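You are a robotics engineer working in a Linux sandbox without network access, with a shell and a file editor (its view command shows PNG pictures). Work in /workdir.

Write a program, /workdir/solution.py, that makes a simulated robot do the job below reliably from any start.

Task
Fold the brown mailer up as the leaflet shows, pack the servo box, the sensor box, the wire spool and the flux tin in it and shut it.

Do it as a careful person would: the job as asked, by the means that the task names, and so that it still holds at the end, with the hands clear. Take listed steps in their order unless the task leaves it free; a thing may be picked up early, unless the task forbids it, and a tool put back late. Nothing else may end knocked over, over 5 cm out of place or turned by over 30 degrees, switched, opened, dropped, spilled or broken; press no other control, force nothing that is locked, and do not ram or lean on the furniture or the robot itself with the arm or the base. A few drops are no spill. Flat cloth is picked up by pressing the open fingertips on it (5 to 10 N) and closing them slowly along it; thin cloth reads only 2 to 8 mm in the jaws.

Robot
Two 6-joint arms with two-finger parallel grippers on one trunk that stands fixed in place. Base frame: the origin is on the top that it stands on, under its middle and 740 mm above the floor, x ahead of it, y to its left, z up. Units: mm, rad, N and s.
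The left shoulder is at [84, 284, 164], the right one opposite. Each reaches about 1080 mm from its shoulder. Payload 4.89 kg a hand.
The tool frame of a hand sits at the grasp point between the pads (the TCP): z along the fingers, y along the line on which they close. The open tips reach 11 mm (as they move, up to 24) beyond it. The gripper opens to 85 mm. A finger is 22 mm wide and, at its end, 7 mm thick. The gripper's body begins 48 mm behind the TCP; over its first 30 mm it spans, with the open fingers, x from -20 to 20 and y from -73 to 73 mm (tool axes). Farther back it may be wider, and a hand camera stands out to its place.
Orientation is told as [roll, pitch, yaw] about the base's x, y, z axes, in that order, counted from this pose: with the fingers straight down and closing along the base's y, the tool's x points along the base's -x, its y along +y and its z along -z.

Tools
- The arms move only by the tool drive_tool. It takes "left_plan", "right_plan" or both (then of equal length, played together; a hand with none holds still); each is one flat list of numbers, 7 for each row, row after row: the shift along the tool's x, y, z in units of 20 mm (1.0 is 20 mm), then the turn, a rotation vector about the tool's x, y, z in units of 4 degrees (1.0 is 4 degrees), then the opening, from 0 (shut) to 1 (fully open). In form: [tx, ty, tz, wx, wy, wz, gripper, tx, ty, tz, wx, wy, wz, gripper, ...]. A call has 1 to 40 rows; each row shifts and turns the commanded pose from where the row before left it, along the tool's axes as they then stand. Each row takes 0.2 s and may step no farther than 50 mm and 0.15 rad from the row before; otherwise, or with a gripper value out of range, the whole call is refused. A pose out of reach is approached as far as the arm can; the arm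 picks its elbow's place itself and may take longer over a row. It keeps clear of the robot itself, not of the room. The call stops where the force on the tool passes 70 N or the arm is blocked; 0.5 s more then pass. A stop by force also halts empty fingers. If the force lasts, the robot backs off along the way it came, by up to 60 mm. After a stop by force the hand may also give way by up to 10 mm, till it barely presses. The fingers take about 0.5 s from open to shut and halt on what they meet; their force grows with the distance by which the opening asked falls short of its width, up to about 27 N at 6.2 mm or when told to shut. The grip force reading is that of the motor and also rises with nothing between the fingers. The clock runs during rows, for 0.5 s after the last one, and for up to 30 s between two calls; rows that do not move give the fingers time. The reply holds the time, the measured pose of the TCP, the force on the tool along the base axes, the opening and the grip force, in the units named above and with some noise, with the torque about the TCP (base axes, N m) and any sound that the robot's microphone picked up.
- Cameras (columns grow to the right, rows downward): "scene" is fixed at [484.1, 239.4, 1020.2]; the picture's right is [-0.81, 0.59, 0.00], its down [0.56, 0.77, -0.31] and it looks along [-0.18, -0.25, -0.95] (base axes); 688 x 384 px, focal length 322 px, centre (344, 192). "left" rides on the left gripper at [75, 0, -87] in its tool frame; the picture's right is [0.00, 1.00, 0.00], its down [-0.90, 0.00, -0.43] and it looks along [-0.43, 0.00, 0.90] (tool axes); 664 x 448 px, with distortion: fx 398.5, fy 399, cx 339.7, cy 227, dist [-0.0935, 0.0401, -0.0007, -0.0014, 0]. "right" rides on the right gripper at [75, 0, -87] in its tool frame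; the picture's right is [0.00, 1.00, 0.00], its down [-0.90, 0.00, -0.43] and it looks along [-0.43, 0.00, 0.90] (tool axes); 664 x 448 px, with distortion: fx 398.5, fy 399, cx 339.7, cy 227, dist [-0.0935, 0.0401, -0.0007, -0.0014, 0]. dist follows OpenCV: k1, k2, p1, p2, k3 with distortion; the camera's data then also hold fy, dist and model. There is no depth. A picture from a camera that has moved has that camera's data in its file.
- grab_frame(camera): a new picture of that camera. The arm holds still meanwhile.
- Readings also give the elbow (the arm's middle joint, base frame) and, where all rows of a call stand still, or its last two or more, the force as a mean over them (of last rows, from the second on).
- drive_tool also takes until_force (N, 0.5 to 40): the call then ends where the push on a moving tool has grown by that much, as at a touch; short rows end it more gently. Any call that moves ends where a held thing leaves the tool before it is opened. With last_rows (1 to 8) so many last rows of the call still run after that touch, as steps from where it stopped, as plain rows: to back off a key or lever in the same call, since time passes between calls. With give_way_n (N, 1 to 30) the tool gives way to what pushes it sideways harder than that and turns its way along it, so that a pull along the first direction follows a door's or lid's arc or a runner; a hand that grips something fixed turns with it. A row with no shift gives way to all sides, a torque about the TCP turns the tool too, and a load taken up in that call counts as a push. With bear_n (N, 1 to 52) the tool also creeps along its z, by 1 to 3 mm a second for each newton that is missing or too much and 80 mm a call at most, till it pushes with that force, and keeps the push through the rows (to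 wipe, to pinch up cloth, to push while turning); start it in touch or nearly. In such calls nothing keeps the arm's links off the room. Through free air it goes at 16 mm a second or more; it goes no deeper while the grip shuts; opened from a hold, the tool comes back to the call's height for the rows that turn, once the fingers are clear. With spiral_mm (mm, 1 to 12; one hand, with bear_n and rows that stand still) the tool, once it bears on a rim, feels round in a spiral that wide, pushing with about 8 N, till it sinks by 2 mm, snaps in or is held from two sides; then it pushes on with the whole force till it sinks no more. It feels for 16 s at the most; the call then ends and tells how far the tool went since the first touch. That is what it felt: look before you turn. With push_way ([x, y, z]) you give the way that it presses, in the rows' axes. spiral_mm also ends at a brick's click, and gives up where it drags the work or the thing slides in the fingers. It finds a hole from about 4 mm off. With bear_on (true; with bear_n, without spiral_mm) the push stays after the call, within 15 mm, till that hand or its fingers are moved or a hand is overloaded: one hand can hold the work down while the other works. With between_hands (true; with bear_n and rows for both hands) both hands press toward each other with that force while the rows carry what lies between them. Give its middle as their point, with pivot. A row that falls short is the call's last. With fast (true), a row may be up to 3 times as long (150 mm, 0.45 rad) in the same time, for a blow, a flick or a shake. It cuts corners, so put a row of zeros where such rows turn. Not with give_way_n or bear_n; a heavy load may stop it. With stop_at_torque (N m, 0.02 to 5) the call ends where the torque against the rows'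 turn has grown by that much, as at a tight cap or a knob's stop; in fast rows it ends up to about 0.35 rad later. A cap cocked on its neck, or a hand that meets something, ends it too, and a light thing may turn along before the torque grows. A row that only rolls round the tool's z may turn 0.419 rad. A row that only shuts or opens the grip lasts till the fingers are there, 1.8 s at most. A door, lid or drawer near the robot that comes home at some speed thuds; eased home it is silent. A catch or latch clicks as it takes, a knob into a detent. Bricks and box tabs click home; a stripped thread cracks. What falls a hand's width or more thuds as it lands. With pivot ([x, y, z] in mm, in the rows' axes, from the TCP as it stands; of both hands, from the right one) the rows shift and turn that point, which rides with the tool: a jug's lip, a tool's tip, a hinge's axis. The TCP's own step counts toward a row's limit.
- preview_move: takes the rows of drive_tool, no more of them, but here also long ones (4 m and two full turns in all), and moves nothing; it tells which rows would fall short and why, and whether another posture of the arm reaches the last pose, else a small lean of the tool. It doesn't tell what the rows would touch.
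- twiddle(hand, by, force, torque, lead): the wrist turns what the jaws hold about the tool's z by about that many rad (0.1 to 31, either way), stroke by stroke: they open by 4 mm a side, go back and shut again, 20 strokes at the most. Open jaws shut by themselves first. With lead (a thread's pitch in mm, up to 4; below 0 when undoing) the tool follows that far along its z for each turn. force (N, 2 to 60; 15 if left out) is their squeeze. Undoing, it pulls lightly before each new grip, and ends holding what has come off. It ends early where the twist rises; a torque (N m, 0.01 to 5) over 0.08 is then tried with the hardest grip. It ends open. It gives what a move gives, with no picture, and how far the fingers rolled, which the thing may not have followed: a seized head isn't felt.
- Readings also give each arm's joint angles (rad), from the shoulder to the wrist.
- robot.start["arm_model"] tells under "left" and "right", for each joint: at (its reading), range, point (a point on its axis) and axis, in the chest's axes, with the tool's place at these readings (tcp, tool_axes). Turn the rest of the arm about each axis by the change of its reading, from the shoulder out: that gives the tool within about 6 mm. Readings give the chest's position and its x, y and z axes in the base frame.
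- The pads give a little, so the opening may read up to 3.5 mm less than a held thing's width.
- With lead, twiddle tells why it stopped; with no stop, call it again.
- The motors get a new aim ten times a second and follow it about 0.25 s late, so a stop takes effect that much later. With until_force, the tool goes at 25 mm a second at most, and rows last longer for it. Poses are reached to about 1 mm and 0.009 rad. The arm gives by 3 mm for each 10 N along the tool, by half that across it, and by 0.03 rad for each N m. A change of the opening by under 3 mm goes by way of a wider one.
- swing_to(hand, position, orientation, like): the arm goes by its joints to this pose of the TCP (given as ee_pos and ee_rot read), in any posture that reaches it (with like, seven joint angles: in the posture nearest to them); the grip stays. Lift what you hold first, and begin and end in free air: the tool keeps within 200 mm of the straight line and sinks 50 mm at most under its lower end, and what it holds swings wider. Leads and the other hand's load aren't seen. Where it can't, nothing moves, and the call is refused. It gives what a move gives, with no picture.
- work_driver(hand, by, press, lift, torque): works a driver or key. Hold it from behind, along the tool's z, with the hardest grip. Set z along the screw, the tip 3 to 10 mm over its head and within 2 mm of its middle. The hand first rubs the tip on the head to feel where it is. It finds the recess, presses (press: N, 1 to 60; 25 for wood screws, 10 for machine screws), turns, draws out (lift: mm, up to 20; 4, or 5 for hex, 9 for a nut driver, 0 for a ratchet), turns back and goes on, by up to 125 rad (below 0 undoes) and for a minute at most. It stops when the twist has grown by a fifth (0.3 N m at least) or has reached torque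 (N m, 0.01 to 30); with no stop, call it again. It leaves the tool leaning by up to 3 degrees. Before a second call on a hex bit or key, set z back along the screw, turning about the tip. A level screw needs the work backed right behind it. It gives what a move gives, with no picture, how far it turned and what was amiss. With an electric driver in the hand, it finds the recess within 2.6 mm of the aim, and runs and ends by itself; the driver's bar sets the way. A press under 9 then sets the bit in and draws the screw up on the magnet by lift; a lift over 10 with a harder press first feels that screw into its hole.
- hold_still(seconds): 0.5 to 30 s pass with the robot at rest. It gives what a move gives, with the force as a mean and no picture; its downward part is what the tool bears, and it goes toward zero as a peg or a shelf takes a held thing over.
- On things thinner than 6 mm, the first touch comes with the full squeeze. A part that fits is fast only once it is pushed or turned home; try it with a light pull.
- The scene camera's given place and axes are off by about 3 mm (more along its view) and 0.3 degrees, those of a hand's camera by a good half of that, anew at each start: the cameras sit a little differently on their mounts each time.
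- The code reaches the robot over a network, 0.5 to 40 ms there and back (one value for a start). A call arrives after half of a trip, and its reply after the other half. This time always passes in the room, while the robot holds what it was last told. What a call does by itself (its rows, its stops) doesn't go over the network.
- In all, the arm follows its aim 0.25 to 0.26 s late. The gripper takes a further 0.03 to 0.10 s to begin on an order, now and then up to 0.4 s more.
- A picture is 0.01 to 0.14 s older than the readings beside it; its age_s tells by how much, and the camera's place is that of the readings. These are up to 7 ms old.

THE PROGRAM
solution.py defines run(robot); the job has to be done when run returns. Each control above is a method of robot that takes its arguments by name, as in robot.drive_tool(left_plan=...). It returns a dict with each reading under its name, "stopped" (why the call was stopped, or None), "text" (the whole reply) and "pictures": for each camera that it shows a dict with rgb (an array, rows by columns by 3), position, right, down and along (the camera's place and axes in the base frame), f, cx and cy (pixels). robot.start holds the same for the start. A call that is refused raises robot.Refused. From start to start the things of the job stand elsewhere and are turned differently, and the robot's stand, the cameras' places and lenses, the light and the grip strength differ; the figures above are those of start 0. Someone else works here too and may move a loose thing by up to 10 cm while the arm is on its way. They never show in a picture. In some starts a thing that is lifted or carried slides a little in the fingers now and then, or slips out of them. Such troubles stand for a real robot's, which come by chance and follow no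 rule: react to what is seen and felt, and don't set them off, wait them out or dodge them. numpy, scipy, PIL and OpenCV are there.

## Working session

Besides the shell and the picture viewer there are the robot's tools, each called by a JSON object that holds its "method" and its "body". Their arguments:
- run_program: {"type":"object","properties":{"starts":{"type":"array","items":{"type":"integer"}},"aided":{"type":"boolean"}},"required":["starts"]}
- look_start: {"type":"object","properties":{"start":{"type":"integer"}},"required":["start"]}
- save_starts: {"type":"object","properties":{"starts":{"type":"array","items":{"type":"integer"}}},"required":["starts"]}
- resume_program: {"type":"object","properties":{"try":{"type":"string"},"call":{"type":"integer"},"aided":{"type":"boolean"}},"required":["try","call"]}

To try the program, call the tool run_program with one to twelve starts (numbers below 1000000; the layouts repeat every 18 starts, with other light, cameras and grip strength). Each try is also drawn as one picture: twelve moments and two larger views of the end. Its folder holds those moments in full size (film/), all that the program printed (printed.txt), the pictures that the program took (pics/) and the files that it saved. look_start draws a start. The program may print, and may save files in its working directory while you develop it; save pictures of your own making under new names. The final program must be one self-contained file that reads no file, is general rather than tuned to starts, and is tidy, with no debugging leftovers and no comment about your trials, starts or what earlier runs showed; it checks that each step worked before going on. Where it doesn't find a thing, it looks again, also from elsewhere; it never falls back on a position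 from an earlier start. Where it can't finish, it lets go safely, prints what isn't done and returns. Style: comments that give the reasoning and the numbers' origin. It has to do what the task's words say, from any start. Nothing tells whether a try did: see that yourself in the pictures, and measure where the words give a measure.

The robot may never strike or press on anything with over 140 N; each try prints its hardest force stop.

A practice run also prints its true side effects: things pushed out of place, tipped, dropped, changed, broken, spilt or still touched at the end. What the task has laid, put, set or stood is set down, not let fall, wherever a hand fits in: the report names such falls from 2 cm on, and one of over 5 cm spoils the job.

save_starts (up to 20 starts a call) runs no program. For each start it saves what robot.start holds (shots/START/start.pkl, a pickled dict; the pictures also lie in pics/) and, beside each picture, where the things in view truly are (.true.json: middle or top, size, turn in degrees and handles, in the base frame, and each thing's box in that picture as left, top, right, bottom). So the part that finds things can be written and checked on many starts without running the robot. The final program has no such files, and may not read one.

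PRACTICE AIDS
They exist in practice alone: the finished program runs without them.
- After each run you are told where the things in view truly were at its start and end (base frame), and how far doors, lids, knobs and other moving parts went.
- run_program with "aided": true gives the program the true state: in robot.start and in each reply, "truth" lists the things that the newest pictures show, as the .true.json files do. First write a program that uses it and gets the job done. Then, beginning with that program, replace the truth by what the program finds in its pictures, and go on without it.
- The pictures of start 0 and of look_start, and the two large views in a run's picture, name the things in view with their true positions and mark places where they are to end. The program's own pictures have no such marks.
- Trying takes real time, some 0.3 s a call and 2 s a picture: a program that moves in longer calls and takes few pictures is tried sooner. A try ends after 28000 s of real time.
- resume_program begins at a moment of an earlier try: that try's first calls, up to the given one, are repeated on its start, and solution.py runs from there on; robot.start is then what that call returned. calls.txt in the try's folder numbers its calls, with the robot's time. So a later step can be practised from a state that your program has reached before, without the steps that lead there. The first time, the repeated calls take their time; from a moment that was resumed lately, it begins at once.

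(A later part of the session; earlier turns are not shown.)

```bash
cd /workdir; wc -l src/*.py dev/*.py; cat build.sh; ls runs | tail -20
```

```text
    57 src/10_math.py
   143 src/20_arm.py
   155 src/30_mailer.py
   181 src/40_plan.py
   106 src/50_robot.py
    95 src/52_view.py
   131 src/54_room.py
   280 src/56_fit.py
   102 src/58_things.py
   617 src/60_moves.py
    80 src/65_places.py
    89 src/70_bench.py
   228 src/72_look.py
   393 src/74_work.py
   244 src/80_job.py
    85 dev/base0.py
    22 dev/c1.py
    20 dev/c2.py
    23 dev/c3.py
    14 dev/c4.py
    19 dev/chk1.py
    13 dev/chk2.py
    32 dev/draw.py
    21 dev/dry.py
    82 dev/dry2.py
    19 dev/e1.py
    15 dev/e10.py
    24 dev/e2.py
    27 dev/e3.py
    30 dev/e4.py
    24 dev/e5.py
    17 dev/e6.py
    31 dev/e7.py
    27 dev/e8.py
    23 dev/e9.py
    25 dev/f1.py
     8 dev/f2.py
     7 dev/f3.py
    15 dev/f4.py
     9 dev/f5.py
    21 dev/fake.py
    13 dev/frac.py
    18 dev/g1.py
   115 dev/h.py
    31 dev/kin.py
   109 dev/p1.py
    34 dev/p2.py
    11 dev/p3.py
    66 dev/p4.py
    61 dev/p5.py
    19 dev/rolls.py
    36 dev/rp.py
     4 dev/sub.py
    29 dev/t1.py
     9 dev/t2.py
    17 dev/v1.py
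    21 dev/v2.py
    26 dev/viz.py
    20 dev/why.py
    83 dev/x0.py
     7 dev/x1.py
    32 dev/x2.py
    28 dev/x20.py
    36 dev/x3.py
  4379 total
#!/bin/sh
# build.sh            -> final single file
# build.sh STOP_T OVERRIDE [extra.py] -> with the logging harness
cd /workdir
if [ -n "$1" ]; then (cat src/*.py; echo "STOP_T,OVERRIDE,RUN=$1,$2,None"; cat dev/h.py; [ -n "$3" ] && cat dev/$3) > solution.py
else cat src/*.py > solution.py; fi; python3 -m py_compile solution.py
043_start12
043_start2
043_start31
043_start5
043_start7
044_start0
044_start1
044_start11
045_start20
045_start21
045_start23
045_start26
045_start28
045_start29
045_start32
045_start33
045_start36
045_start37
046_start26
046_start37
```

```bash
cd /workdir; cat src/60_moves.py
```

```text
# ---------------------------------------------------------------------------- moves
TIP = np.array([11.0, 4.7, 23.8])  # half width, half thickness and reach of the shut fingertips


# A crease that is held for some seconds keeps this share of its bend and springs back by the rest.
SET_SHARE = 0.59
GRIP_HEIGHT = 5.0  # of the fingertips above the foot of a thing that they pick up


class Move:
    """One way for one hand to do a piece of work, as key poses in the mailer's frame. It comes
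    in from free air at the first key and is back in free air at the last.

    A key is (position, axes, folds): folds are the crease angles that the mailer has then."""

    def __init__(self, keys, opening=0.0, touches=(), cost=0.0, clamps=False, **details):
        self.p, self.R = np.array([k[0] for k in keys]), np.array([k[1] for k in keys])
        self.folds = [k[2] for k in keys]
        self.openings = np.broadcast_to(opening, len(keys))
        self.opening, self.touches, self.cost, self.clamps = self.openings.max(), touches, cost, clamps
        self.snug = 0.0  # how much the gripper's balls overstate it in a place where it is known to fit
        self.newtons = 7.0  # about how hard it pushes
        self.entry = self.p, self.R  # differs for a hold that moves its panel once it has it
        self.__dict__.update(details)

    def poses(self, mailer, entering=False):
        return list(zip(*mailer.to_base(*(self.entry if entering else (self.p, self.R)))))


def card_slack(slabs, p, R, opening, touches=()):
    """By how much a gripper keeps more than its due gap from the card and the table. Its pads
    are left out for the panels that they are meant to touch, and for those that lie flat."""
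    balls, radii = place_gripper(p, R, opening)
    raised = {name: slab for name, slab in slabs.items() if slab.corners()[:, 2].max() > CARD}
    free = [slab for name, slab in raised.items() if name not in touches]
    touched = [slab for name, slab in raised.items() if name in touches]
    heights = balls[..., 2] - radii
    return np.minimum.reduce([slab_gap(free, balls, radii) - CARD_GAP,
                              slab_gap(touched, balls[..., PAD_BALLS:, :], radii[PAD_BALLS:]),
                              heights[..., PAD_BALLS:].min(-1) - CARD - CARD_GAP,
                              10 * (heights.min(-1) + 1.5)])


def tip_against(R, point, way, opening=0.0, finger=0):
    """The TCP position at which the fingertips, pushing that way, just touch a point: both of
    them shut, or one (at plus or minus y) of the open hand."""
    along, half = R.T[:2] @ way, TIP[:2] / [1, 1 + abs(finger)]
    corner = R[:, :2] @ (half * np.tanh(4 * along))
    corner += way * (half @ np.abs(along) - corner @ way)
    return point - corner - R @ [0, finger * (opening / 2 + half[1]), tip_reach(opening)]


def flap_tool(outward, lean=0.0, sideways=0.0, spin=0.0):
    """Tool axes for work on a flap: the flat side of the fingers faces the flap, the wrist
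    leans away from it and sideways along its crease."""
    out = heading(outward)
    return turn(np.cross(EZ, out), lean) @ turn(out, sideways) @ tool_axes(outward + spin)


def pushing(folds, slab, way, edge, R, overlap, rides, *finger):
    """The key at which the fingers push a panel at the point edge of its free rim, reaching
    past the rim by overlap. If the rim rides on fingers that stand steeper than the panel,
    the overlap is taken along them."""
    rim, inward = slab.at(*edge, -CARD / 2), slab.axes[:, 2]
    along = slab.axes[:, :2] @ way
    if rides and R[:, 2] @ inward < 0:
        across = np.cross(along, inward)
        along = -unit(R[:, 2] - across * (R[:, 2] @ across))
        inward = np.cross(across, along)
    return tip_against(R, rim - overlap * along, inward, *finger), R, folds


def backed_off(key, by, folds=None):
    """The key moved by a vector, or by a distance back along the fingers."""
    p, R, own = key
    return p + (by if np.ndim(by) else -by * R[:, 2]), R, folds or own


def pressing(tips, R, opening, cost, folds=None, touches=()):
    key = tips - tip_reach(opening) * R[:, 2], R, folds
    above = backed_off(key, 8 * EZ)
    return Move([backed_off(above, 90), backed_off(above, 30), above, key], opening, touches, cost)


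def presses(name, xs, ys, opening):
    """Ways to hold the blank by pressing a panel on the table with both fingertips, which are
    spread so that it cannot swivel round them. They keep out of the slots at the floor's ends."""
    moves, panel = [], fold_up(FLAT)[name]
    for x, y, side, lean in itertools.product(xs, ys, range(0, 360, 30), (0, 15, -15, 28, -28, 40, -40)):
        R = tool_axes(side, lean, side)
        tips = np.array([x, y, CARD + TIP[0] * abs(np.sin(np.radians(lean)))])
        both = tips[:2] + np.outer(SIDES, R[:2, 1]) * opening / 2
        if (both @ panel.normals.T - panel.offsets).max() < -12 and np.abs(np.abs(both[:, 0]) - SIDE_X).min() > 23:
            moves.append(pressing(tips, R, opening, abs(lean) / 20))
    return moves


def clamps(points, along, opening, leans=(0, 15, 30, -15, -30)):
    """Ways to hold the mailer by gripping an upright wall that runs along a heading, with the fingertips
    at one of some points."""
    moves = []
    for point, camera, lean in itertools.product(points, (0, 180), leans):
        R = tool_axes(along + camera, lean, along)
        key = point - TIP[2] * R[:, 2], R, None
        moves.append(Move([backed_off(key, 100), backed_off(key, 55), backed_off(key, 15), key], opening,
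                          cost=abs(lean) / 25, clamps=True))
    return moves


def ear_clamps(folds, s):
    """The back wall sags under the lid, and then its ears stand too high for a side flap to be rolled over
    them. These holds take it by one ear and set it upright."""
    holds = clamps([(s * EAR_X, y, 24) for y in (26, 36)], 90, 24, (0, -10, -20, -30, -40))
    crease, sag = np.array([0, WALL_Y, CARD / 2]), turn(EX, folds["back"] - 90)
    for hold in holds:
        hold.entry = crease + (hold.p - crease) @ sag.T, sag @ hold.R
    return holds


ON_FLOOR = presses("floor", (-54, -27, 0, 27, 54), (-28, 0, 28), 54)
ON_SIDE_FLAPS = [hold for s in SIDES for hold in presses(("inner", s), (s * 185,), (-10, 10), 54)]
ON_LID = presses("lid", (-30, 0, 30), (180, 200), 54)
ON_FRONT = clamps([(x, -WALL_Y, 28) for x in (-50, -28, 28, 50)], 0, 26)
ON_DOUBLE_WALL = {s: clamps([(s * DOUBLE_WALL_X, y, 28) for y in (0, -20, 20)], 90, 36) for s in SIDES}


def picks(folds, names, edges, angle, newtons):
    """Ways to start a flap that lies flat: the fingertips press on its rim, toward its crease
    (or pair of creases), and take it up by friction. The lift itself is done by feel."""
    moves, out = [], np.array([*PANELS[names[-1]][2], 0.0])
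    outward, raised = np.degrees(np.arctan2(out[1], out[0])), {**folds, **{n: angle / len(names) for n in names}}
    crease = np.mean([PANELS[n][1] for n in names], 0)
    for edge, sideways, spin in itertools.product(edges, (0, 12, -12, 24, -24), (0, 180)):
        R = flap_tool(outward, 0, sideways, spin)
        low = np.array([0, 0, TIP[1] * abs(np.sin(np.radians(sideways)))]) - TIP[2] * R[:, 2] + TIP[0] * out
        start = np.array([*edge, 0.0]) + low + 6 * out + 6 * EZ, R, folds
        end = fold_up(raised)[names[-1]].at(*edge, -CARD / 2) + low, R, raised
        free = backed_off(end, 28 * out)
        moves.append(Move([backed_off(start, 60 * EZ), start, end, free, backed_off(free, 40 * EZ)], touches=names,
                          cost=abs(sideways) / 12, angle=angle, out=out, radius=(edge - crease) @ out[:2], newtons=newtons))
    return moves


def between(folds, changes, count):
    """So many steps of folds, ending at the changed ones."""
    return [{**folds, **{name: folds[name] + t * (angle - folds[name]) for name, angle in changes.items()}}
            for t in np.arange(1, count + 1) / count]


def with_clear_entry(moves):
    """On its way in a hand must not come down on a rim, the place of which is known to about 5 mm.
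    So it comes in farther from its flap if that helps, or not at all."""
    raised = [slab for slab in fold_up(moves[0].folds[0]).values() if slab.corners()[:, 2].max() > CARD]
    p, R = np.array([move.p[:3] for move in moves]), np.array([move.R[:1] for move in moves])
    shifts = np.array([0, 4, 8, 12])[:, None, None] * unit(p[:, 1] - p[:, 2])
    lines = np.linspace(p[:, 0], p[:, 1], 7, axis=1) + shifts[:, :, None]
    gaps = np.minimum(slab_gap(raised, *place_gripper(lines, R, moves[0].openings[0])).min(-1), 10)
    for i, move in enumerate(moves):
        move.p[:2] += shifts[gaps[:, i].argmax(), i]
        move.cost += (10 - gaps[:, i].max()) / 2
    return [move for move, gap in zip(moves, gaps.max(0)) if gap > min(5, gaps.max() - 1)]


def sweeps(stages, peak, ways, touches, rides=True, heights=None, leave=16, turn_within=1.8, opening=0.0):
    """Moves that push a flap through a list of stages, each (folds, the panel pushed, how far
    from the flap's rim), and pause at the peak one. Each way is (a point of the rim, the
    tool's axes at the start and at the peak, a cost)."""
    slabs = [fold_up(folds)[name] for folds, name, _ in stages]
    way = PANELS[stages[0][1]][2]
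    first_push, last_push = slabs[0].axes[:, 2], slabs[-1].axes[:, 2]
    normals = np.array([slab.axes[:, 2] for slab in slabs])
    turned = np.r_[0, np.cumsum(length(np.diff(normals, axis=0)))]
    turned = np.minimum(turned / min(turn_within, 0.75 * turned[peak]), 1)
    moves = []
    for edge, first, last, cost in ways:
        twist = Rotation.from_matrix(last @ first.T).as_rotvec()
        tools = Rotation.from_rotvec(turned[:, None] * twist).as_matrix() @ first
        finger = -np.sign(first[:2, 1] @ way) if opening else 0
        keys = [pushing(folds, slab, way, edge, R, overlap, rides, opening, finger)
                for (folds, _, overlap), slab, R in zip(stages, slabs, tools)]
        if heights is not None:
            keys = [(p * [1, 1, 0] + EZ * (h + TIP @ np.abs(R[2])), R, folds) for (p, R, folds), h in zip(keys, heights)]
        near = backed_off(keys[0], -16 * unit(first_push * [1, 1, 0] if first_push[2] > 0 else first_push))
        free = backed_off(keys[-1], -leave * last_push)
        moves.append(Move([backed_off(near, 60), near] + keys + [free, backed_off(free, 70)], opening, touches,
                          cost=cost, peak=peak + 2))
    return with_clear_entry(moves)


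def stages_of(name, overlap, folds, changes, count, last_overlap=None):
    overlaps = np.linspace(overlap, overlap if last_overlap is None else last_overlap, count + 1)[1:]
    return [(f, name, o) for f, o in zip(between(folds, changes, count), overlaps)]


# A wall stays upright only after it was bent to 150 degrees. From 135 on its ears meet the side
# flaps and have to bend backward, which takes 11 N; the arm gives by 3 degrees' worth under that.
WALL_OVERBEND, EARS_FOULED = 153.0, -30.0


def overbent(folds, wall):
    return {**folds, wall: WALL_OVERBEND, **{(wall + " ear", s): EARS_FOULED for s in SIDES}}


def sprung_back(folds, before):
    return {name: SET_SHARE * angle if angle != before[name] else angle for name, angle in folds.items()}


def front_pushes(folds):
    """At the end the fingertips slide toward the crease, so that they press nearly straight down."""
    over, peak = {**folds, "front": 130}, overbent(folds, "front")
    there = [(folds, "front", 11)] + stages_of("front", 11, folds, over, 8) + stages_of("front", 11, over, peak, 3, 19)
    back = stages_of("front", 19, peak, sprung_back(peak, folds), 4, 11)
    ways = [((x, -WALL_Y - WALL_HEIGHT), *[flap_tool(-90, lean, sideways, spin)] * 2, abs(sideways) / 12 + abs(lean - 15) / 20)
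            for x, lean, sideways, spin in itertools.product((-50, -30, 30, 50), (0, 15, 30), (0, 20, -20), (0, 180))]
    return sweeps(there + back, len(there) - 1, ways, ["front"])


LID_STOPPED = 82.0  # how steep the lid stands while it leans on the holding hand


def _lid_raised(folds, count, angle):
    """A push on the far end of a chain of panels bends the crease with the longest lever, and the
    others only give a little."""
    loaded = {**folds, "back": folds["back"] + 12, "lid": folds["lid"] + 9, "tuck": folds["tuck"] + 4}
    return [(folds, "tuck", 15), (loaded, "tuck", 15)] + stages_of("tuck", 15, loaded, {**loaded, "back": angle}, count)


def _lid_ways(leans, spins):
    return [((x, TUCK_END), flap_tool(90, lean, sideways, spin), flap_tool(90, last_lean, sideways, spin),
             abs(sideways) / 20 + abs(x) / 40)
            for x, (lean, last_lean), sideways, spin in itertools.product((0, -35, 35), leans, (0, 20, -20), spins)]


def back_raises(folds):
    """The back wall is raised by the lid and the tuck flap on it."""
    there = _lid_raised(folds, 8, 92)
    back = stages_of("tuck", 15, there[-1][0], {**folds, "back": SET_SHARE * 92}, 4)
    return sweeps(there + back, len(there) - 1, _lid_ways(((0, 0), (12, 12), (25, 25)), (0, 180)), ["tuck", "lid"])


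def back_overbends(folds):
    """The fingertips stand the lid up, slide down it and overbend the wall itself. The holding hand
    stops the lid meanwhile, so that it is bent backward and stays out of the way from then on."""
    there = _lid_raised(folds, 3, 84)
    up, slid = there[-1][0], {**folds, "back": 96, "lid": -4}
    over = {**slid, "back": 130, "lid": LID_STOPPED - 130}
    peak = {**overbent(folds, "back"), "lid": LID_STOPPED - WALL_OVERBEND}
    rest = sprung_back(peak, folds)
    eased = {**rest, "back": 120}
    there += ([({**up, "back": 88, "lid": 6}, "lid", 58), ({**slid, "back": 92, "lid": 2}, "lid", 110), (slid, "back", 174)]
              + stages_of("back", 174, slid, over, 3) + stages_of("back", 174, over, peak, 3, 184))
    back = (stages_of("back", 184, peak, eased, 3, 174) + [(eased, "lid", 130)] + stages_of("lid", 70, eased, rest, 3))
    return sweeps(there + back, len(there) - 1, _lid_ways(((25, 38), (38, 38), (25, 46), (38, 46)), (0, 30, -30, 90, -90)),
                  ["tuck", "lid", "back"], leave=50)


def lid_stops(folds):
    """Ways to press on the floor with shut fingers so that the lid meets the hand at about that steepness."""
    holds = []
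    for x, y, camera, lean, side in itertools.product((-40, 0, 40), (-21, -14, -7, 0), range(-150, 0, 30), (15, 22, 30), (-60, -90, -120)):
        R = tool_axes(camera, lean, side)
        holds.append(pressing(np.array([x, y, CARD + TIP[:2] @ np.abs(R[2, :2])]), R, 0.0, lean / 40))
    balls = place_gripper(np.array([h.p[3] for h in holds]), np.array([h.R[3] for h in holds]), 0.0)
    gaps = [slab_gap([slabs[name] for name in ("back", "lid", "tuck")], *balls)
            for slabs in (fold_up({**folds, "back": 150, "lid": steep - 150}) for steep in LID_STOPPED + np.array([-20, -10, 0, 10]))]
    return [hold for hold, gap in zip(holds, np.transpose(gaps)) if gap[:3].min() > 0 > gap[3]]


def ear_pushes(folds, name, angle=150):
< truncated lines 271-361 >
...s):
    """Ways to hold the box beside the lid's way: both fingertips press on the outer edge of a double wall."""
    holds = []
    for y, lean, camera in itertools.product((-15, 0, 15), (22, 30), (0, 180)):
        R, out = tool_axes(camera, lean, 90 - 90 * s), turn(s * EY, lean) @ (s * EX)
        holds.append(pressing(np.array([s * (SIDE_X + 0.8), y, BOX_HEIGHT - 0.7]) + 4.5 * out, R, 64.0, (lean - 22) / 10))
    return holds


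def tuck_grip(folds, x, sideways, spin):
    """The key at which the fingers, coming over its rim, lie flat on the tuck flap."""
    tuck = fold_up(folds)["tuck"]
    R = tuck.axes @ turn(EZ, sideways) @ np.column_stack([EX, EZ, -EY]) @ turn(EZ, spin)
    return tuck.at(x, TUCK_Y + 12 + TIP[0] * abs(np.sin(np.radians(sideways)))) - TIP[2] * R[:, 2], R, folds


def tuck_clamps(folds):
    """Ways to keep the lid from swinging, by gripping its tuck flap."""
    keys = [(tuck_grip(folds, x, sideways, spin), abs(sideways) / 25)
            for x, sideways, spin in itertools.product((0, -40, 40), (0, 15, -15, 30, -30), (0, 180))]
    return [Move([backed_off(key, 105), backed_off(key, 60), backed_off(key, 15), key], 48.0, cost=cost, clamps=True)
            for key, cost in keys]


WING_OVERBEND, TUCK_BEND = 158.0, 102.0


def wing_pushes(folds, s):
    """A wing slips past the double wall only if it springs back to no less than a right angle."""
    name = "wing", s
    peak = {**folds, name: WING_OVERBEND}
    stages = [(folds, name, 13)] + stages_of(name, 13, folds, peak, 10) + stages_of(name, 13, peak, sprung_back(peak, folds), 3)
    out, reclined = 90 - 90 * s, turn(EX, (folds["back"] + folds["lid"] - 90) / 2)
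    ways = [((s * 132, 180), reclined @ tool_axes(side, lean, out), tool_axes(side, last_lean, out - s * aside), (lean + last_lean - 60) / 40)
            for lean, last_lean, aside, side in itertools.product((25, 45), (35, 50), (20, 50, 80), range(0, 360, 30))]
    return sweeps(stages, 10, ways, [name], leave=22)


def tuck_bends(folds):
    """The gripped tuck flap is turned about its crease. It is not overbent: its spring is what keeps the lid shut."""
    peak = {**folds, "tuck": TUCK_BEND}
    stages = [folds] + between(folds, peak, 7) + between(peak, sprung_back(peak, folds), 3)
    moves = []
    for x, sideways, spin in itertools.product((0, -30, 30), (0, 20, -20), (0, 180)):
        keys = [tuck_grip(f, x, sideways, spin) for f in stages]
        keys = [backed_off(keys[0], 105), backed_off(keys[0], 60)] + keys + [backed_off(keys[-1], 60), backed_off(keys[-1], 90)]
        moves.append(Move(keys, [48.0] * 3 + [24.0] * (len(keys) - 3), ["tuck"], abs(sideways) / 20 + abs(x) / 40, peak=9))
    return moves


SHUT_OPENING, TUCK_ENTRY = 46.0, 119.0


def lid_sweeps(folds):
    """The front fingertip draws the lid along by its tuck flap, till the rear one bears on the lid. From there
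    on the two hold the corner between them at a fixed angle and turn with it: the flap's rim clears the front
    wall only if it is bent by 104 degrees or more. Once it is in, the rear finger presses the lid down alone."""
    start, stages, moves = folds["lid"], [], []
    corners = [(start, folds["tuck"], 12), (min(start + 14, max(start, 24)), folds["tuck"] + 10, 12)]
    corners += [(max(lid, start), *tuck) for lid, *tuck in ((25, 82, 15), (36, 100, 17), (45, TUCK_ENTRY, 17))]
    corners += [(lid, TUCK_ENTRY, 17) for lid in (54, 62, 70)]
    for first, second in zip(corners, corners[1:]):
        for lid, tuck, overlap in np.linspace(first, second, int(np.ceil(max(second[0] - first[0], 1) / 12)) + 1)[bool(stages):]:
            stages.append(({**folds, "lid": lid, "tuck": tuck}, overlap))
    closing = [({**folds, "lid": lid, "tuck": tuck}, lean) for lid, tuck, lean in ((70, 103, 25), (80, 97, 22), (90, 90, 20))]
    tucks, lids = [fold_up(f)["tuck"] for f, _ in stages], [fold_up(f)["lid"] for f, _ in closing]
    for x, sideways, camera in itertools.product((0, -25, 25), (0, 12, -12), (0, 180)):
        def tool(lean):
            return turn(EY, sideways) @ tool_axes(camera, lean, -90)
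        front = -np.sign(tool(0)[1, 1])
        keys = [pushing(f, tuck, (0, 1), (x, TUCK_END), tool(max(f["lid"] - 45, 0)), overlap, False, SHUT_OPENING, front)
                for (f, overlap), tuck in zip(stages, tucks)]
        keys += [(tip_against(tool(lean), lid.at(x, TUCK_Y - 22, -CARD / 2), lid.axes[:, 2], SHUT_OPENING, -front), tool(lean), f)
                 for (f, lean), lid in zip(closing, lids)]
        near = backed_off(keys[0], 16 * unit(tucks[0].axes[:, 2] * [0, -1, -1]))
        moves.append(Move([backed_off(near, 60), near] + keys + [backed_off(keys[-1], 60 * EZ)], SHUT_OPENING,
                          ["tuck", "lid", "front"], abs(sideways) / 12 + abs(x) / 30))
    return with_clear_entry(moves)


LID_PLAY = 4.0  # mm; the front of a lid that is pressed home stands no higher than this above the walls


def lid_presses(folds):
    """The shut fingertips come down on the lid, a little behind the tuck flap's crease."""
    point, moves = fold_up(folds)["lid"].at(0, TUCK_Y - 20, -CARD / 2), []
    for camera, lean in itertools.product(range(0, 360, 45), (0, 15, -15)):
        R = tool_axes(camera, lean, camera)
        key = tip_against(R, point, -EZ), R, folds
        moves.append(Move([backed_off(key, by * EZ) for by in (80, 30, LID_PLAY, 0)], 0.0, ["lid", "tuck"], abs(lean) / 15))
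    return moves


def stowings(folds, spot, across, width):
    """Ways to lower a thing, held GRIP_HEIGHT above its foot, to a spot of the floor, with the fingers closing along a heading."""
    moves = []
    for camera in (across + 90, across - 90):
        key = np.array([*spot, CARD + GRIP_HEIGHT + tip_reach(width)]), tool_axes(camera), folds
        moves.append(Move([backed_off(key, 110), backed_off(key, 70), backed_off(key, 8), key], width + 7, snug=9.0))
    return moves


def tilted(p, R, s):
    """A pose that rides along as the mailer is tipped by 8 degrees to lift one side flap off the table."""
    edge, tip = np.array([-s * SIDE_X, 0, 0]), turn(-s * EY, 8)
    return edge + (p - edge) @ tip.T, tip @ R


def usable(holds, stages, leaning=()):
    """The card slack of holds that come in before some stages, stay through them and leave after them."""
    p, R = np.array([h.p for h in holds]), np.array([h.R for h in holds])
    openings, slack = np.array([h.opening for h in holds]), np.full(len(holds), 1e3)
    for folds, key in [(f, 3) for f in stages[::2]] + [(f, k) for f in (stages[-1], stages[0]) for k in (2, 1, 0)]:
        slabs = {name: slab for name, slab in fold_up(folds).items() if key < 3 or name not in leaning}
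        for width in np.unique(openings):
            alive = (slack > 0) & (openings == width)
            slack[alive] = np.minimum(slack[alive], card_slack(slabs, p[alive, key], R[alive, key], width))
    return slack


def swivel_costs(moves, holds):
    """Fingertips that only press on the blank resist about 1 N m, so they should be in line with the push."""
    def tips(some, key):
        return np.array([m.p[key] + TIP[2] * m.R[key, :, 2] for m in some])

    ways = unit((tips(moves, 2) - tips(moves, 1)) * [1, 1, 0] + 1e-6)
    torques = np.cross(ways[:, None], tips(holds, 3) - tips(moves, 2)[:, None])[..., 2] * [[m.newtons] for m in moves]
    return (torques / 600) ** 2 * [not hold.clamps for hold in holds]


class Choice:
    """Moves of one kind, with their costs and a few of their keys for a first sifting."""

    def __init__(self, moves, costs, keys):
        self.moves, self.costs, self.opening = moves, costs, max(m.opening for m in moves)
        self.p, self.R = np.array([m.p[keys] for m in moves]), np.array([m.R[keys] for m in moves])

    def sift(self, room, mailer, hand, among):
        """Rough merits (minus infinity where a move is ruled out) and the arm's balls."""
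        merit, among = np.full(len(self.moves), -np.inf), np.flatnonzero(among)
        q, reach = inverse_kinematics(hand, *mailer.to_base(self.p[among], self.R[among]))
        among, q = among[reach.min(1) > 0], q[reach.min(1) > 0]
        slack, balls, radii = room.arm_slack(hand, q, self.opening, rough=True)
        merit[among] = comfort(slack.min(1) + 3) - self.costs[among]
        return merit, dict(zip(among, balls)), radii


class Task:
    """The moves of a working hand and, if it needs one, the holds that go with them. Whatever
    does not depend on where the mailer stands is worked out here, once."""

    def __init__(self, moves, holds=(), leaning=(), tilt=0, fetch_from=None):
        self.held, self.tilt, self.fetch_from, self.work, self.holds = bool(holds), tilt, fetch_from, None, None
        self.stages, openings, touches = moves[0].folds, moves[0].openings, moves[0].touches
        p, R = np.array([m.p for m in moves]), np.array([m.R for m in moves])
        slack = np.full(len(moves), 1e3)
        for k, folds in enumerate(self.stages):
            alive = slack > 0
            slack[alive] = np.minimum(slack[alive], 
                                      card_slack(fold_up(folds), p[alive, k], R[alive, k], openings[k], touches) + moves[0].snug)
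        keys = np.unique(np.linspace(0, len(self.stages) - 1, 5).astype(int))
        self.work = self._choice(moves, slack, keys)
        self.rims = np.array([rim_points(folds) for folds in self.stages])
        self.swept = np.vstack(self.rims[keys])
        self.ideal = -self.work.costs.min() if self.work else -np.inf
        if holds and self.work:
            self._match_holds(holds, leaning)

    @staticmethod
    def _choice(moves, slack, keys):
        costs = np.array([m.cost for m in moves]) + np.maximum(5 - slack, 0)
        return Choice([m for m, s in zip(moves, slack) if s > 0], costs[slack > 0], keys) if slack.max() > 0 else None

    def shake(self, rng, by):
        """Blur the costs, so that a way that has failed is not chosen over and over."""
        for choice in filter(None, (self.work, self.holds)):
            choice.costs = choice.costs + rng.uniform(-by, by, len(choice.costs))

    def _match_holds(self, holds, leaning):
        self.holds = self._choice(holds, usable(holds, self.stages, leaning), [3])
        if self.holds:
            holder, radii = place_gripper(self.holds.p[:, 0], self.holds.R[:, 0], self.holds.opening, rough=True)
            worker, own = place_gripper(np.array([m.p[::2] for m in self.work.moves]),
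                                        np.array([m.R[::2] for m in self.work.moves]), self.work.opening, rough=True)
            self.pair_slack = np.array([ball_gap(w.reshape(-1, 3), np.tile(own, len(w)), holder, radii)
                                        for w in worker]) - HANDS_GAP + 3
            self.pair_costs = swivel_costs(self.work.moves, self.holds.moves)
            self.ideal = (comfort(self.pair_slack) - self.pair_costs - self.work.costs[:, None] - self.holds.costs).max()

    def staff(self, room, mailer, holding=None, hands=HANDS):
        """The best (merit, hand, move, hold) with the mailer standing so, or None. A hand that
        is already holding the mailer is gladly left where it is."""
        if not self.work or (self.held and not self.holds):
            return None
        rims = mailer.origin + self.swept @ mailer.axes.T
        if room.card_slack(rims) < -8:
            return None
        options = [option for hand in hands for option in self._options(room, mailer, hand, holding)]
        options.sort(key=lambda option: -option[0])
        best, checked = None, {}

        def check(hand, move, rims):
            if (hand, move) not in checked:
                p, R = move.entry
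                if move.clamps:
                    last = move.p[-1:], move.R[-1:]
                    p, R = (np.concatenate(a) for a in zip((p, R), tilted(*last, self.tilt), last))
                slack, q, balls, radii = room.pose_slack(hand, *mailer.to_base(p, R), move.opening)
                links = mailer.from_base(balls[:, -len(LINK_RADII):])
                slack = np.minimum(slack, ball_gap(links, LINK_RADII, rims, np.zeros(rims.shape[-2])))
                unbroken = np.abs(np.diff(q, axis=0)).max() < 2  # no joint may wrap round its stop
                checked[hand, move] = (slack.min() if unbroken else -1), balls, radii
            return checked[hand, move]

        for rough, cost, hand, move, hold in options[:30]:
            if best and rough <= best[0] + 1:
                break
            slack, balls, radii = check(hand, move, self.rims)
            merit = comfort(slack) - cost
            if hold and slack > 0:
                hold_slack, hold_balls, hold_radii = check(OTHER[hand], hold, self.swept)
                gaps = np.r_[ball_gap(balls, radii, hold_balls[-1], hold_radii), ball_gap(balls[-1], radii, hold_balls, hold_radii)]
                merit += comfort(hold_slack) + comfort(gaps.min() - HANDS_GAP)
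            if np.isfinite(merit) and (best is None or merit > best[0]):
                best = float(merit), hand, move, hold
        haul = 0 if self.fetch_from is None else max(length(mailer.origin - self.fetch_from) - 450, 0)
        return best and (best[0] - 8 * shoulder_block(rims) - haul / 30, *best[1:])

    def _options(self, room, mailer, hand, holding):
        """The most promising (rough merit, cost, hand, move, hold) for one working hand."""
        work, holds = self.work, self.holds
        merit, work_balls, radii = work.sift(room, mailer, hand, np.ones(len(work.moves), bool))
        if not self.held:
            return [(m, work.costs[i], hand, work.moves[i], None) for i, m in enumerate(merit) if np.isfinite(m)]
        fitting = (self.pair_slack[np.isfinite(merit)] > 0).any(0)
        if not fitting.any():
            return []
        tips = mailer.origin + (holds.p[:, 0] + 20 * holds.R[:, 0, :, 2]) @ mailer.axes.T
        hold_merit, hold_balls, _ = holds.sift(room, mailer, OTHER[hand], fitting & (room.on_table(tips) > 35))
        kept = 2.5 * np.array([holding == (OTHER[hand], h) for h in holds.moves])
        pairs = merit[:, None] + hold_merit + kept + comfort(self.pair_slack) - self.pair_costs
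        best = np.argsort(-pairs, axis=None)[:200]
        rows, columns = np.unravel_index(best[np.isfinite(pairs.flat[best])], pairs.shape)
        if not len(rows):
            return []
        gaps = ball_gap(np.array([work_balls[i] for i in rows]), radii, np.array([hold_balls[j] for j in columns]), radii).min(1)
        totals = pairs[rows, columns] - comfort(self.pair_slack[rows, columns]) + comfort(gaps - HANDS_GAP + 3)
        return [(total, work.costs[i] + holds.costs[j] + self.pair_costs[i, j] - kept[j], hand, work.moves[i], holds.moves[j])
                for total, i, j in zip(totals, rows, columns) if np.isfinite(total)]


def comfort(slack):
    """A merit for slack: none of it rules a way out, more than 15 mm brings nothing more."""
    return np.where(slack > 0, np.minimum(slack - 15, 0) / 3, -np.inf)
```

```bash
cd /workdir; sed -n 268,364p src/60_moves.py
```

```text
def ear_pushes(folds, name, angle=150):
    """An ear is pushed low down. At first the fingertips rise, so that it does not dig into the floor;
    then they sink, or it would pull its wall over backward."""
    s, toward, peak = name[1], np.sign(PANELS[name][1][1]), {**folds, name: angle}
    stages = ([(folds, name, 13)] + stages_of(name, 13, folds, peak, 10)
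              + stages_of(name, 13, peak, sprung_back(peak, folds), 3))
    out, inward = (0 if s > 0 else 180), -s * toward
    leans = [(lean, aside) * 2 for lean, aside in ((0, 0), (15, 0), (28, 0), (40, 0), (20, 50), (20, -50))]
    leans += [(lean, 0, 25, 45) for lean in (0, 20, 35)]
    ways = [((s * 141.5, toward * 74), tool_axes(side, lean, out + inward * aside), tool_axes(side, last_lean, out + inward * last_aside),
             (lean + last_lean) / 60) for (lean, aside, last_lean, last_aside), side in itertools.product(leans, range(0, 360, 30))]
    return sweeps(stages, 10, ways, [name], rides=False, heights=[11, 11, 12, 14, 17, 20, 20, *np.linspace(18, 8, 7)])


ROLL_OPENING, ASTRIDE = 56.0, 34.0


def _side_raised(folds, s, count):
    outer, top, inner = ("outer", s), ("top", s), ("inner", s)
    loaded = {**folds, outer: max(folds[outer], 12) + 2, top: folds[top] + 6, inner: folds[inner] + 5}
    return [(loaded, inner, 14)] + stages_of(inner, 14, loaded, {outer: 90}, count)


def side_raises(folds, s):
    """The side flap comes up about its innermost crease till it meets the ears."""
    there = _side_raised(folds, s, 6)
    back = stages_of(("inner", s), 14, there[-1][0], sprung_back(there[-1][0], folds), 3)
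    ways = [((s * INNER_END, y), *[flap_tool(90 - 90 * s, lean, s * sideways, spin) for lean in (30, last_lean)],
             abs(sideways) / 12 + abs(y) / 12)
            for y, last_lean, sideways, spin in itertools.product((0, -12), (0, 15), (0, 12, 24, -12), (0, 180))]
    return sweeps(there + back, len(there) - 1, ways, [("inner", s), ("top", s)])


def side_rolls(folds, s):
    """The inner finger of the open hand rolls the flap over the ears and down into the box. Pushed close to
    its creases, the flap bends at the first of them as far as it can; as it sinks, the finger drags toward
    its rim, which keeps the outer wall drawn in. Then the hand stands astride the double wall."""
    top, inner = ("top", s), ("inner", s)
    there = [(folds, inner, 14)] + _side_raised(folds, s, 3)
    for changes, overlaps, count in (({top: 92, inner: 14}, (14, 28), 5), ({top: 97, inner: 56}, (28, 8), 5)):
        there += stages_of(inner, overlaps[0], there[-1][0], changes, count, overlaps[1])
    ways = [((s * INNER_END, y), *[turn(EX, sideways) @ tool_axes(camera, lean, 90 - 90 * s) for lean in (first_lean, 0)],
             abs(sideways) / 12 + abs(y) / 12)
            for y, first_lean, sideways, camera in itertools.product((0, -10), (30, 20), (0, 10, 20, -10), (90, -90))]
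    moves = []
    for move in sweeps(there, len(there) - 1, ways, [], turn_within=3.3, opening=ROLL_OPENING):
        keys = list(zip(move.p, move.R, move.folds))[:move.peak + 1]
        moves.append(_with_pinch(keys, [ROLL_OPENING] * len(keys), s, move.cost, move.peak))
    return moves


def _astride(s, y, R, height, opening):
    """The TCP position at which the outer finger lies on the outer wall, its tip at that height."""
    tips = np.array([s * (SIDE_X + CARD / 2 + 1 - opening / 2), y, height + TIP[0] * abs(R[2, 0])])
    return tips - tip_reach(opening) * R[:, 2]


def _with_pinch(keys, openings, s, cost, peak):
    """A roll's last keys: astride the double wall, shut on it, rubbed down it, and pressing on its top."""
    p, R, folds = keys[-1]
    y, home = p[1] + TIP[2] * R[1, 2], {**folds, ("top", s): 90, ("inner", s): 90}
    pinch = _astride(s, y, R, 12, 11), R, home
    top = np.array([s * (DOUBLE_WALL_X - 3), y, BOX_HEIGHT + 3 + TIP[0] * abs(R[2, 0])]) - TIP[2] * R[:, 2], R, home
    tail = [(_astride(s, y, R, 12, ASTRIDE), R, folds), pinch, backed_off(pinch, -7.5 * EZ), backed_off(top, 10), top, backed_off(top, 30)]
    return Move(keys + tail, openings + [ASTRIDE, 11, ASTRIDE, ASTRIDE, 0, 0], double_wall(s), cost, peak=peak)


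def side_rerolls(folds, s):
    """A side flap that has sprung out again lies over the ears like a hook. The outer finger of the leaning hand
    stands the wall up while the inner one passes over the hook; as the hand comes upright, that one takes it down."""
    outer, wide, moves = ("outer", s), 80.0, []
    stages = [folds] + between(folds, {outer: 90}, 4)
    tops = [fold_up(f)[outer].at(s * TOP_X, 0) for f in stages]
    # Stages, where the outer fingertip is (out and up), the hand's lean as a share of the first one, and its opening.
    course = [(f, abs(top[0]), top[2] - 9, 1, wide) for f, top in zip(stages, tops)]
    course += [(stages[-1], SIDE_X, 50, 1, opening) for opening in (70, 60, 50)]
    course += [({**stages[-1], ("top", s): 90, ("inner", s): inner}, SIDE_X, height, share, opening)
               for inner, height, share, opening in ((25, 45, 0.5, 43), (50, 36, 0, 38))]
    for y, sideways, camera, lean in itertools.product((0, -10), (0, 10, 20, -10), (90, -90), (30, 22)):
        keys = []
        for f, wall, height, share, opening in course:
            R = turn(EX, sideways) @ tool_axes(camera, share * lean, 90 - 90 * s)
            finger = R[:, 1] * np.sign(s * R[0, 1]) * opening / 2
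            tip = np.array([s * (wall + CARD / 2 + 1), y, height + TIP[0] * abs(R[2, 0])])
            keys.append((tip - finger - tip_reach(opening) * R[:, 2], R, f))
        near = backed_off(keys[0], 12 * s * EX)
        moves.append(_with_pinch([backed_off(near, 70), near] + keys, [wide, wide] + [stage[-1] for stage in course], s,
                                 abs(sideways) / 12 + abs(y) / 12, len(stages) + 1))
    return with_clear_entry(moves)


def wall_top_holds(s):
    """Ways to hold the box beside the lid's way: both fingertips press on the outer edge of a double wall."""
    holds = []
    for y, lean, camera in itertools.product((-15, 0, 15), (22, 30), (0, 180)):
```

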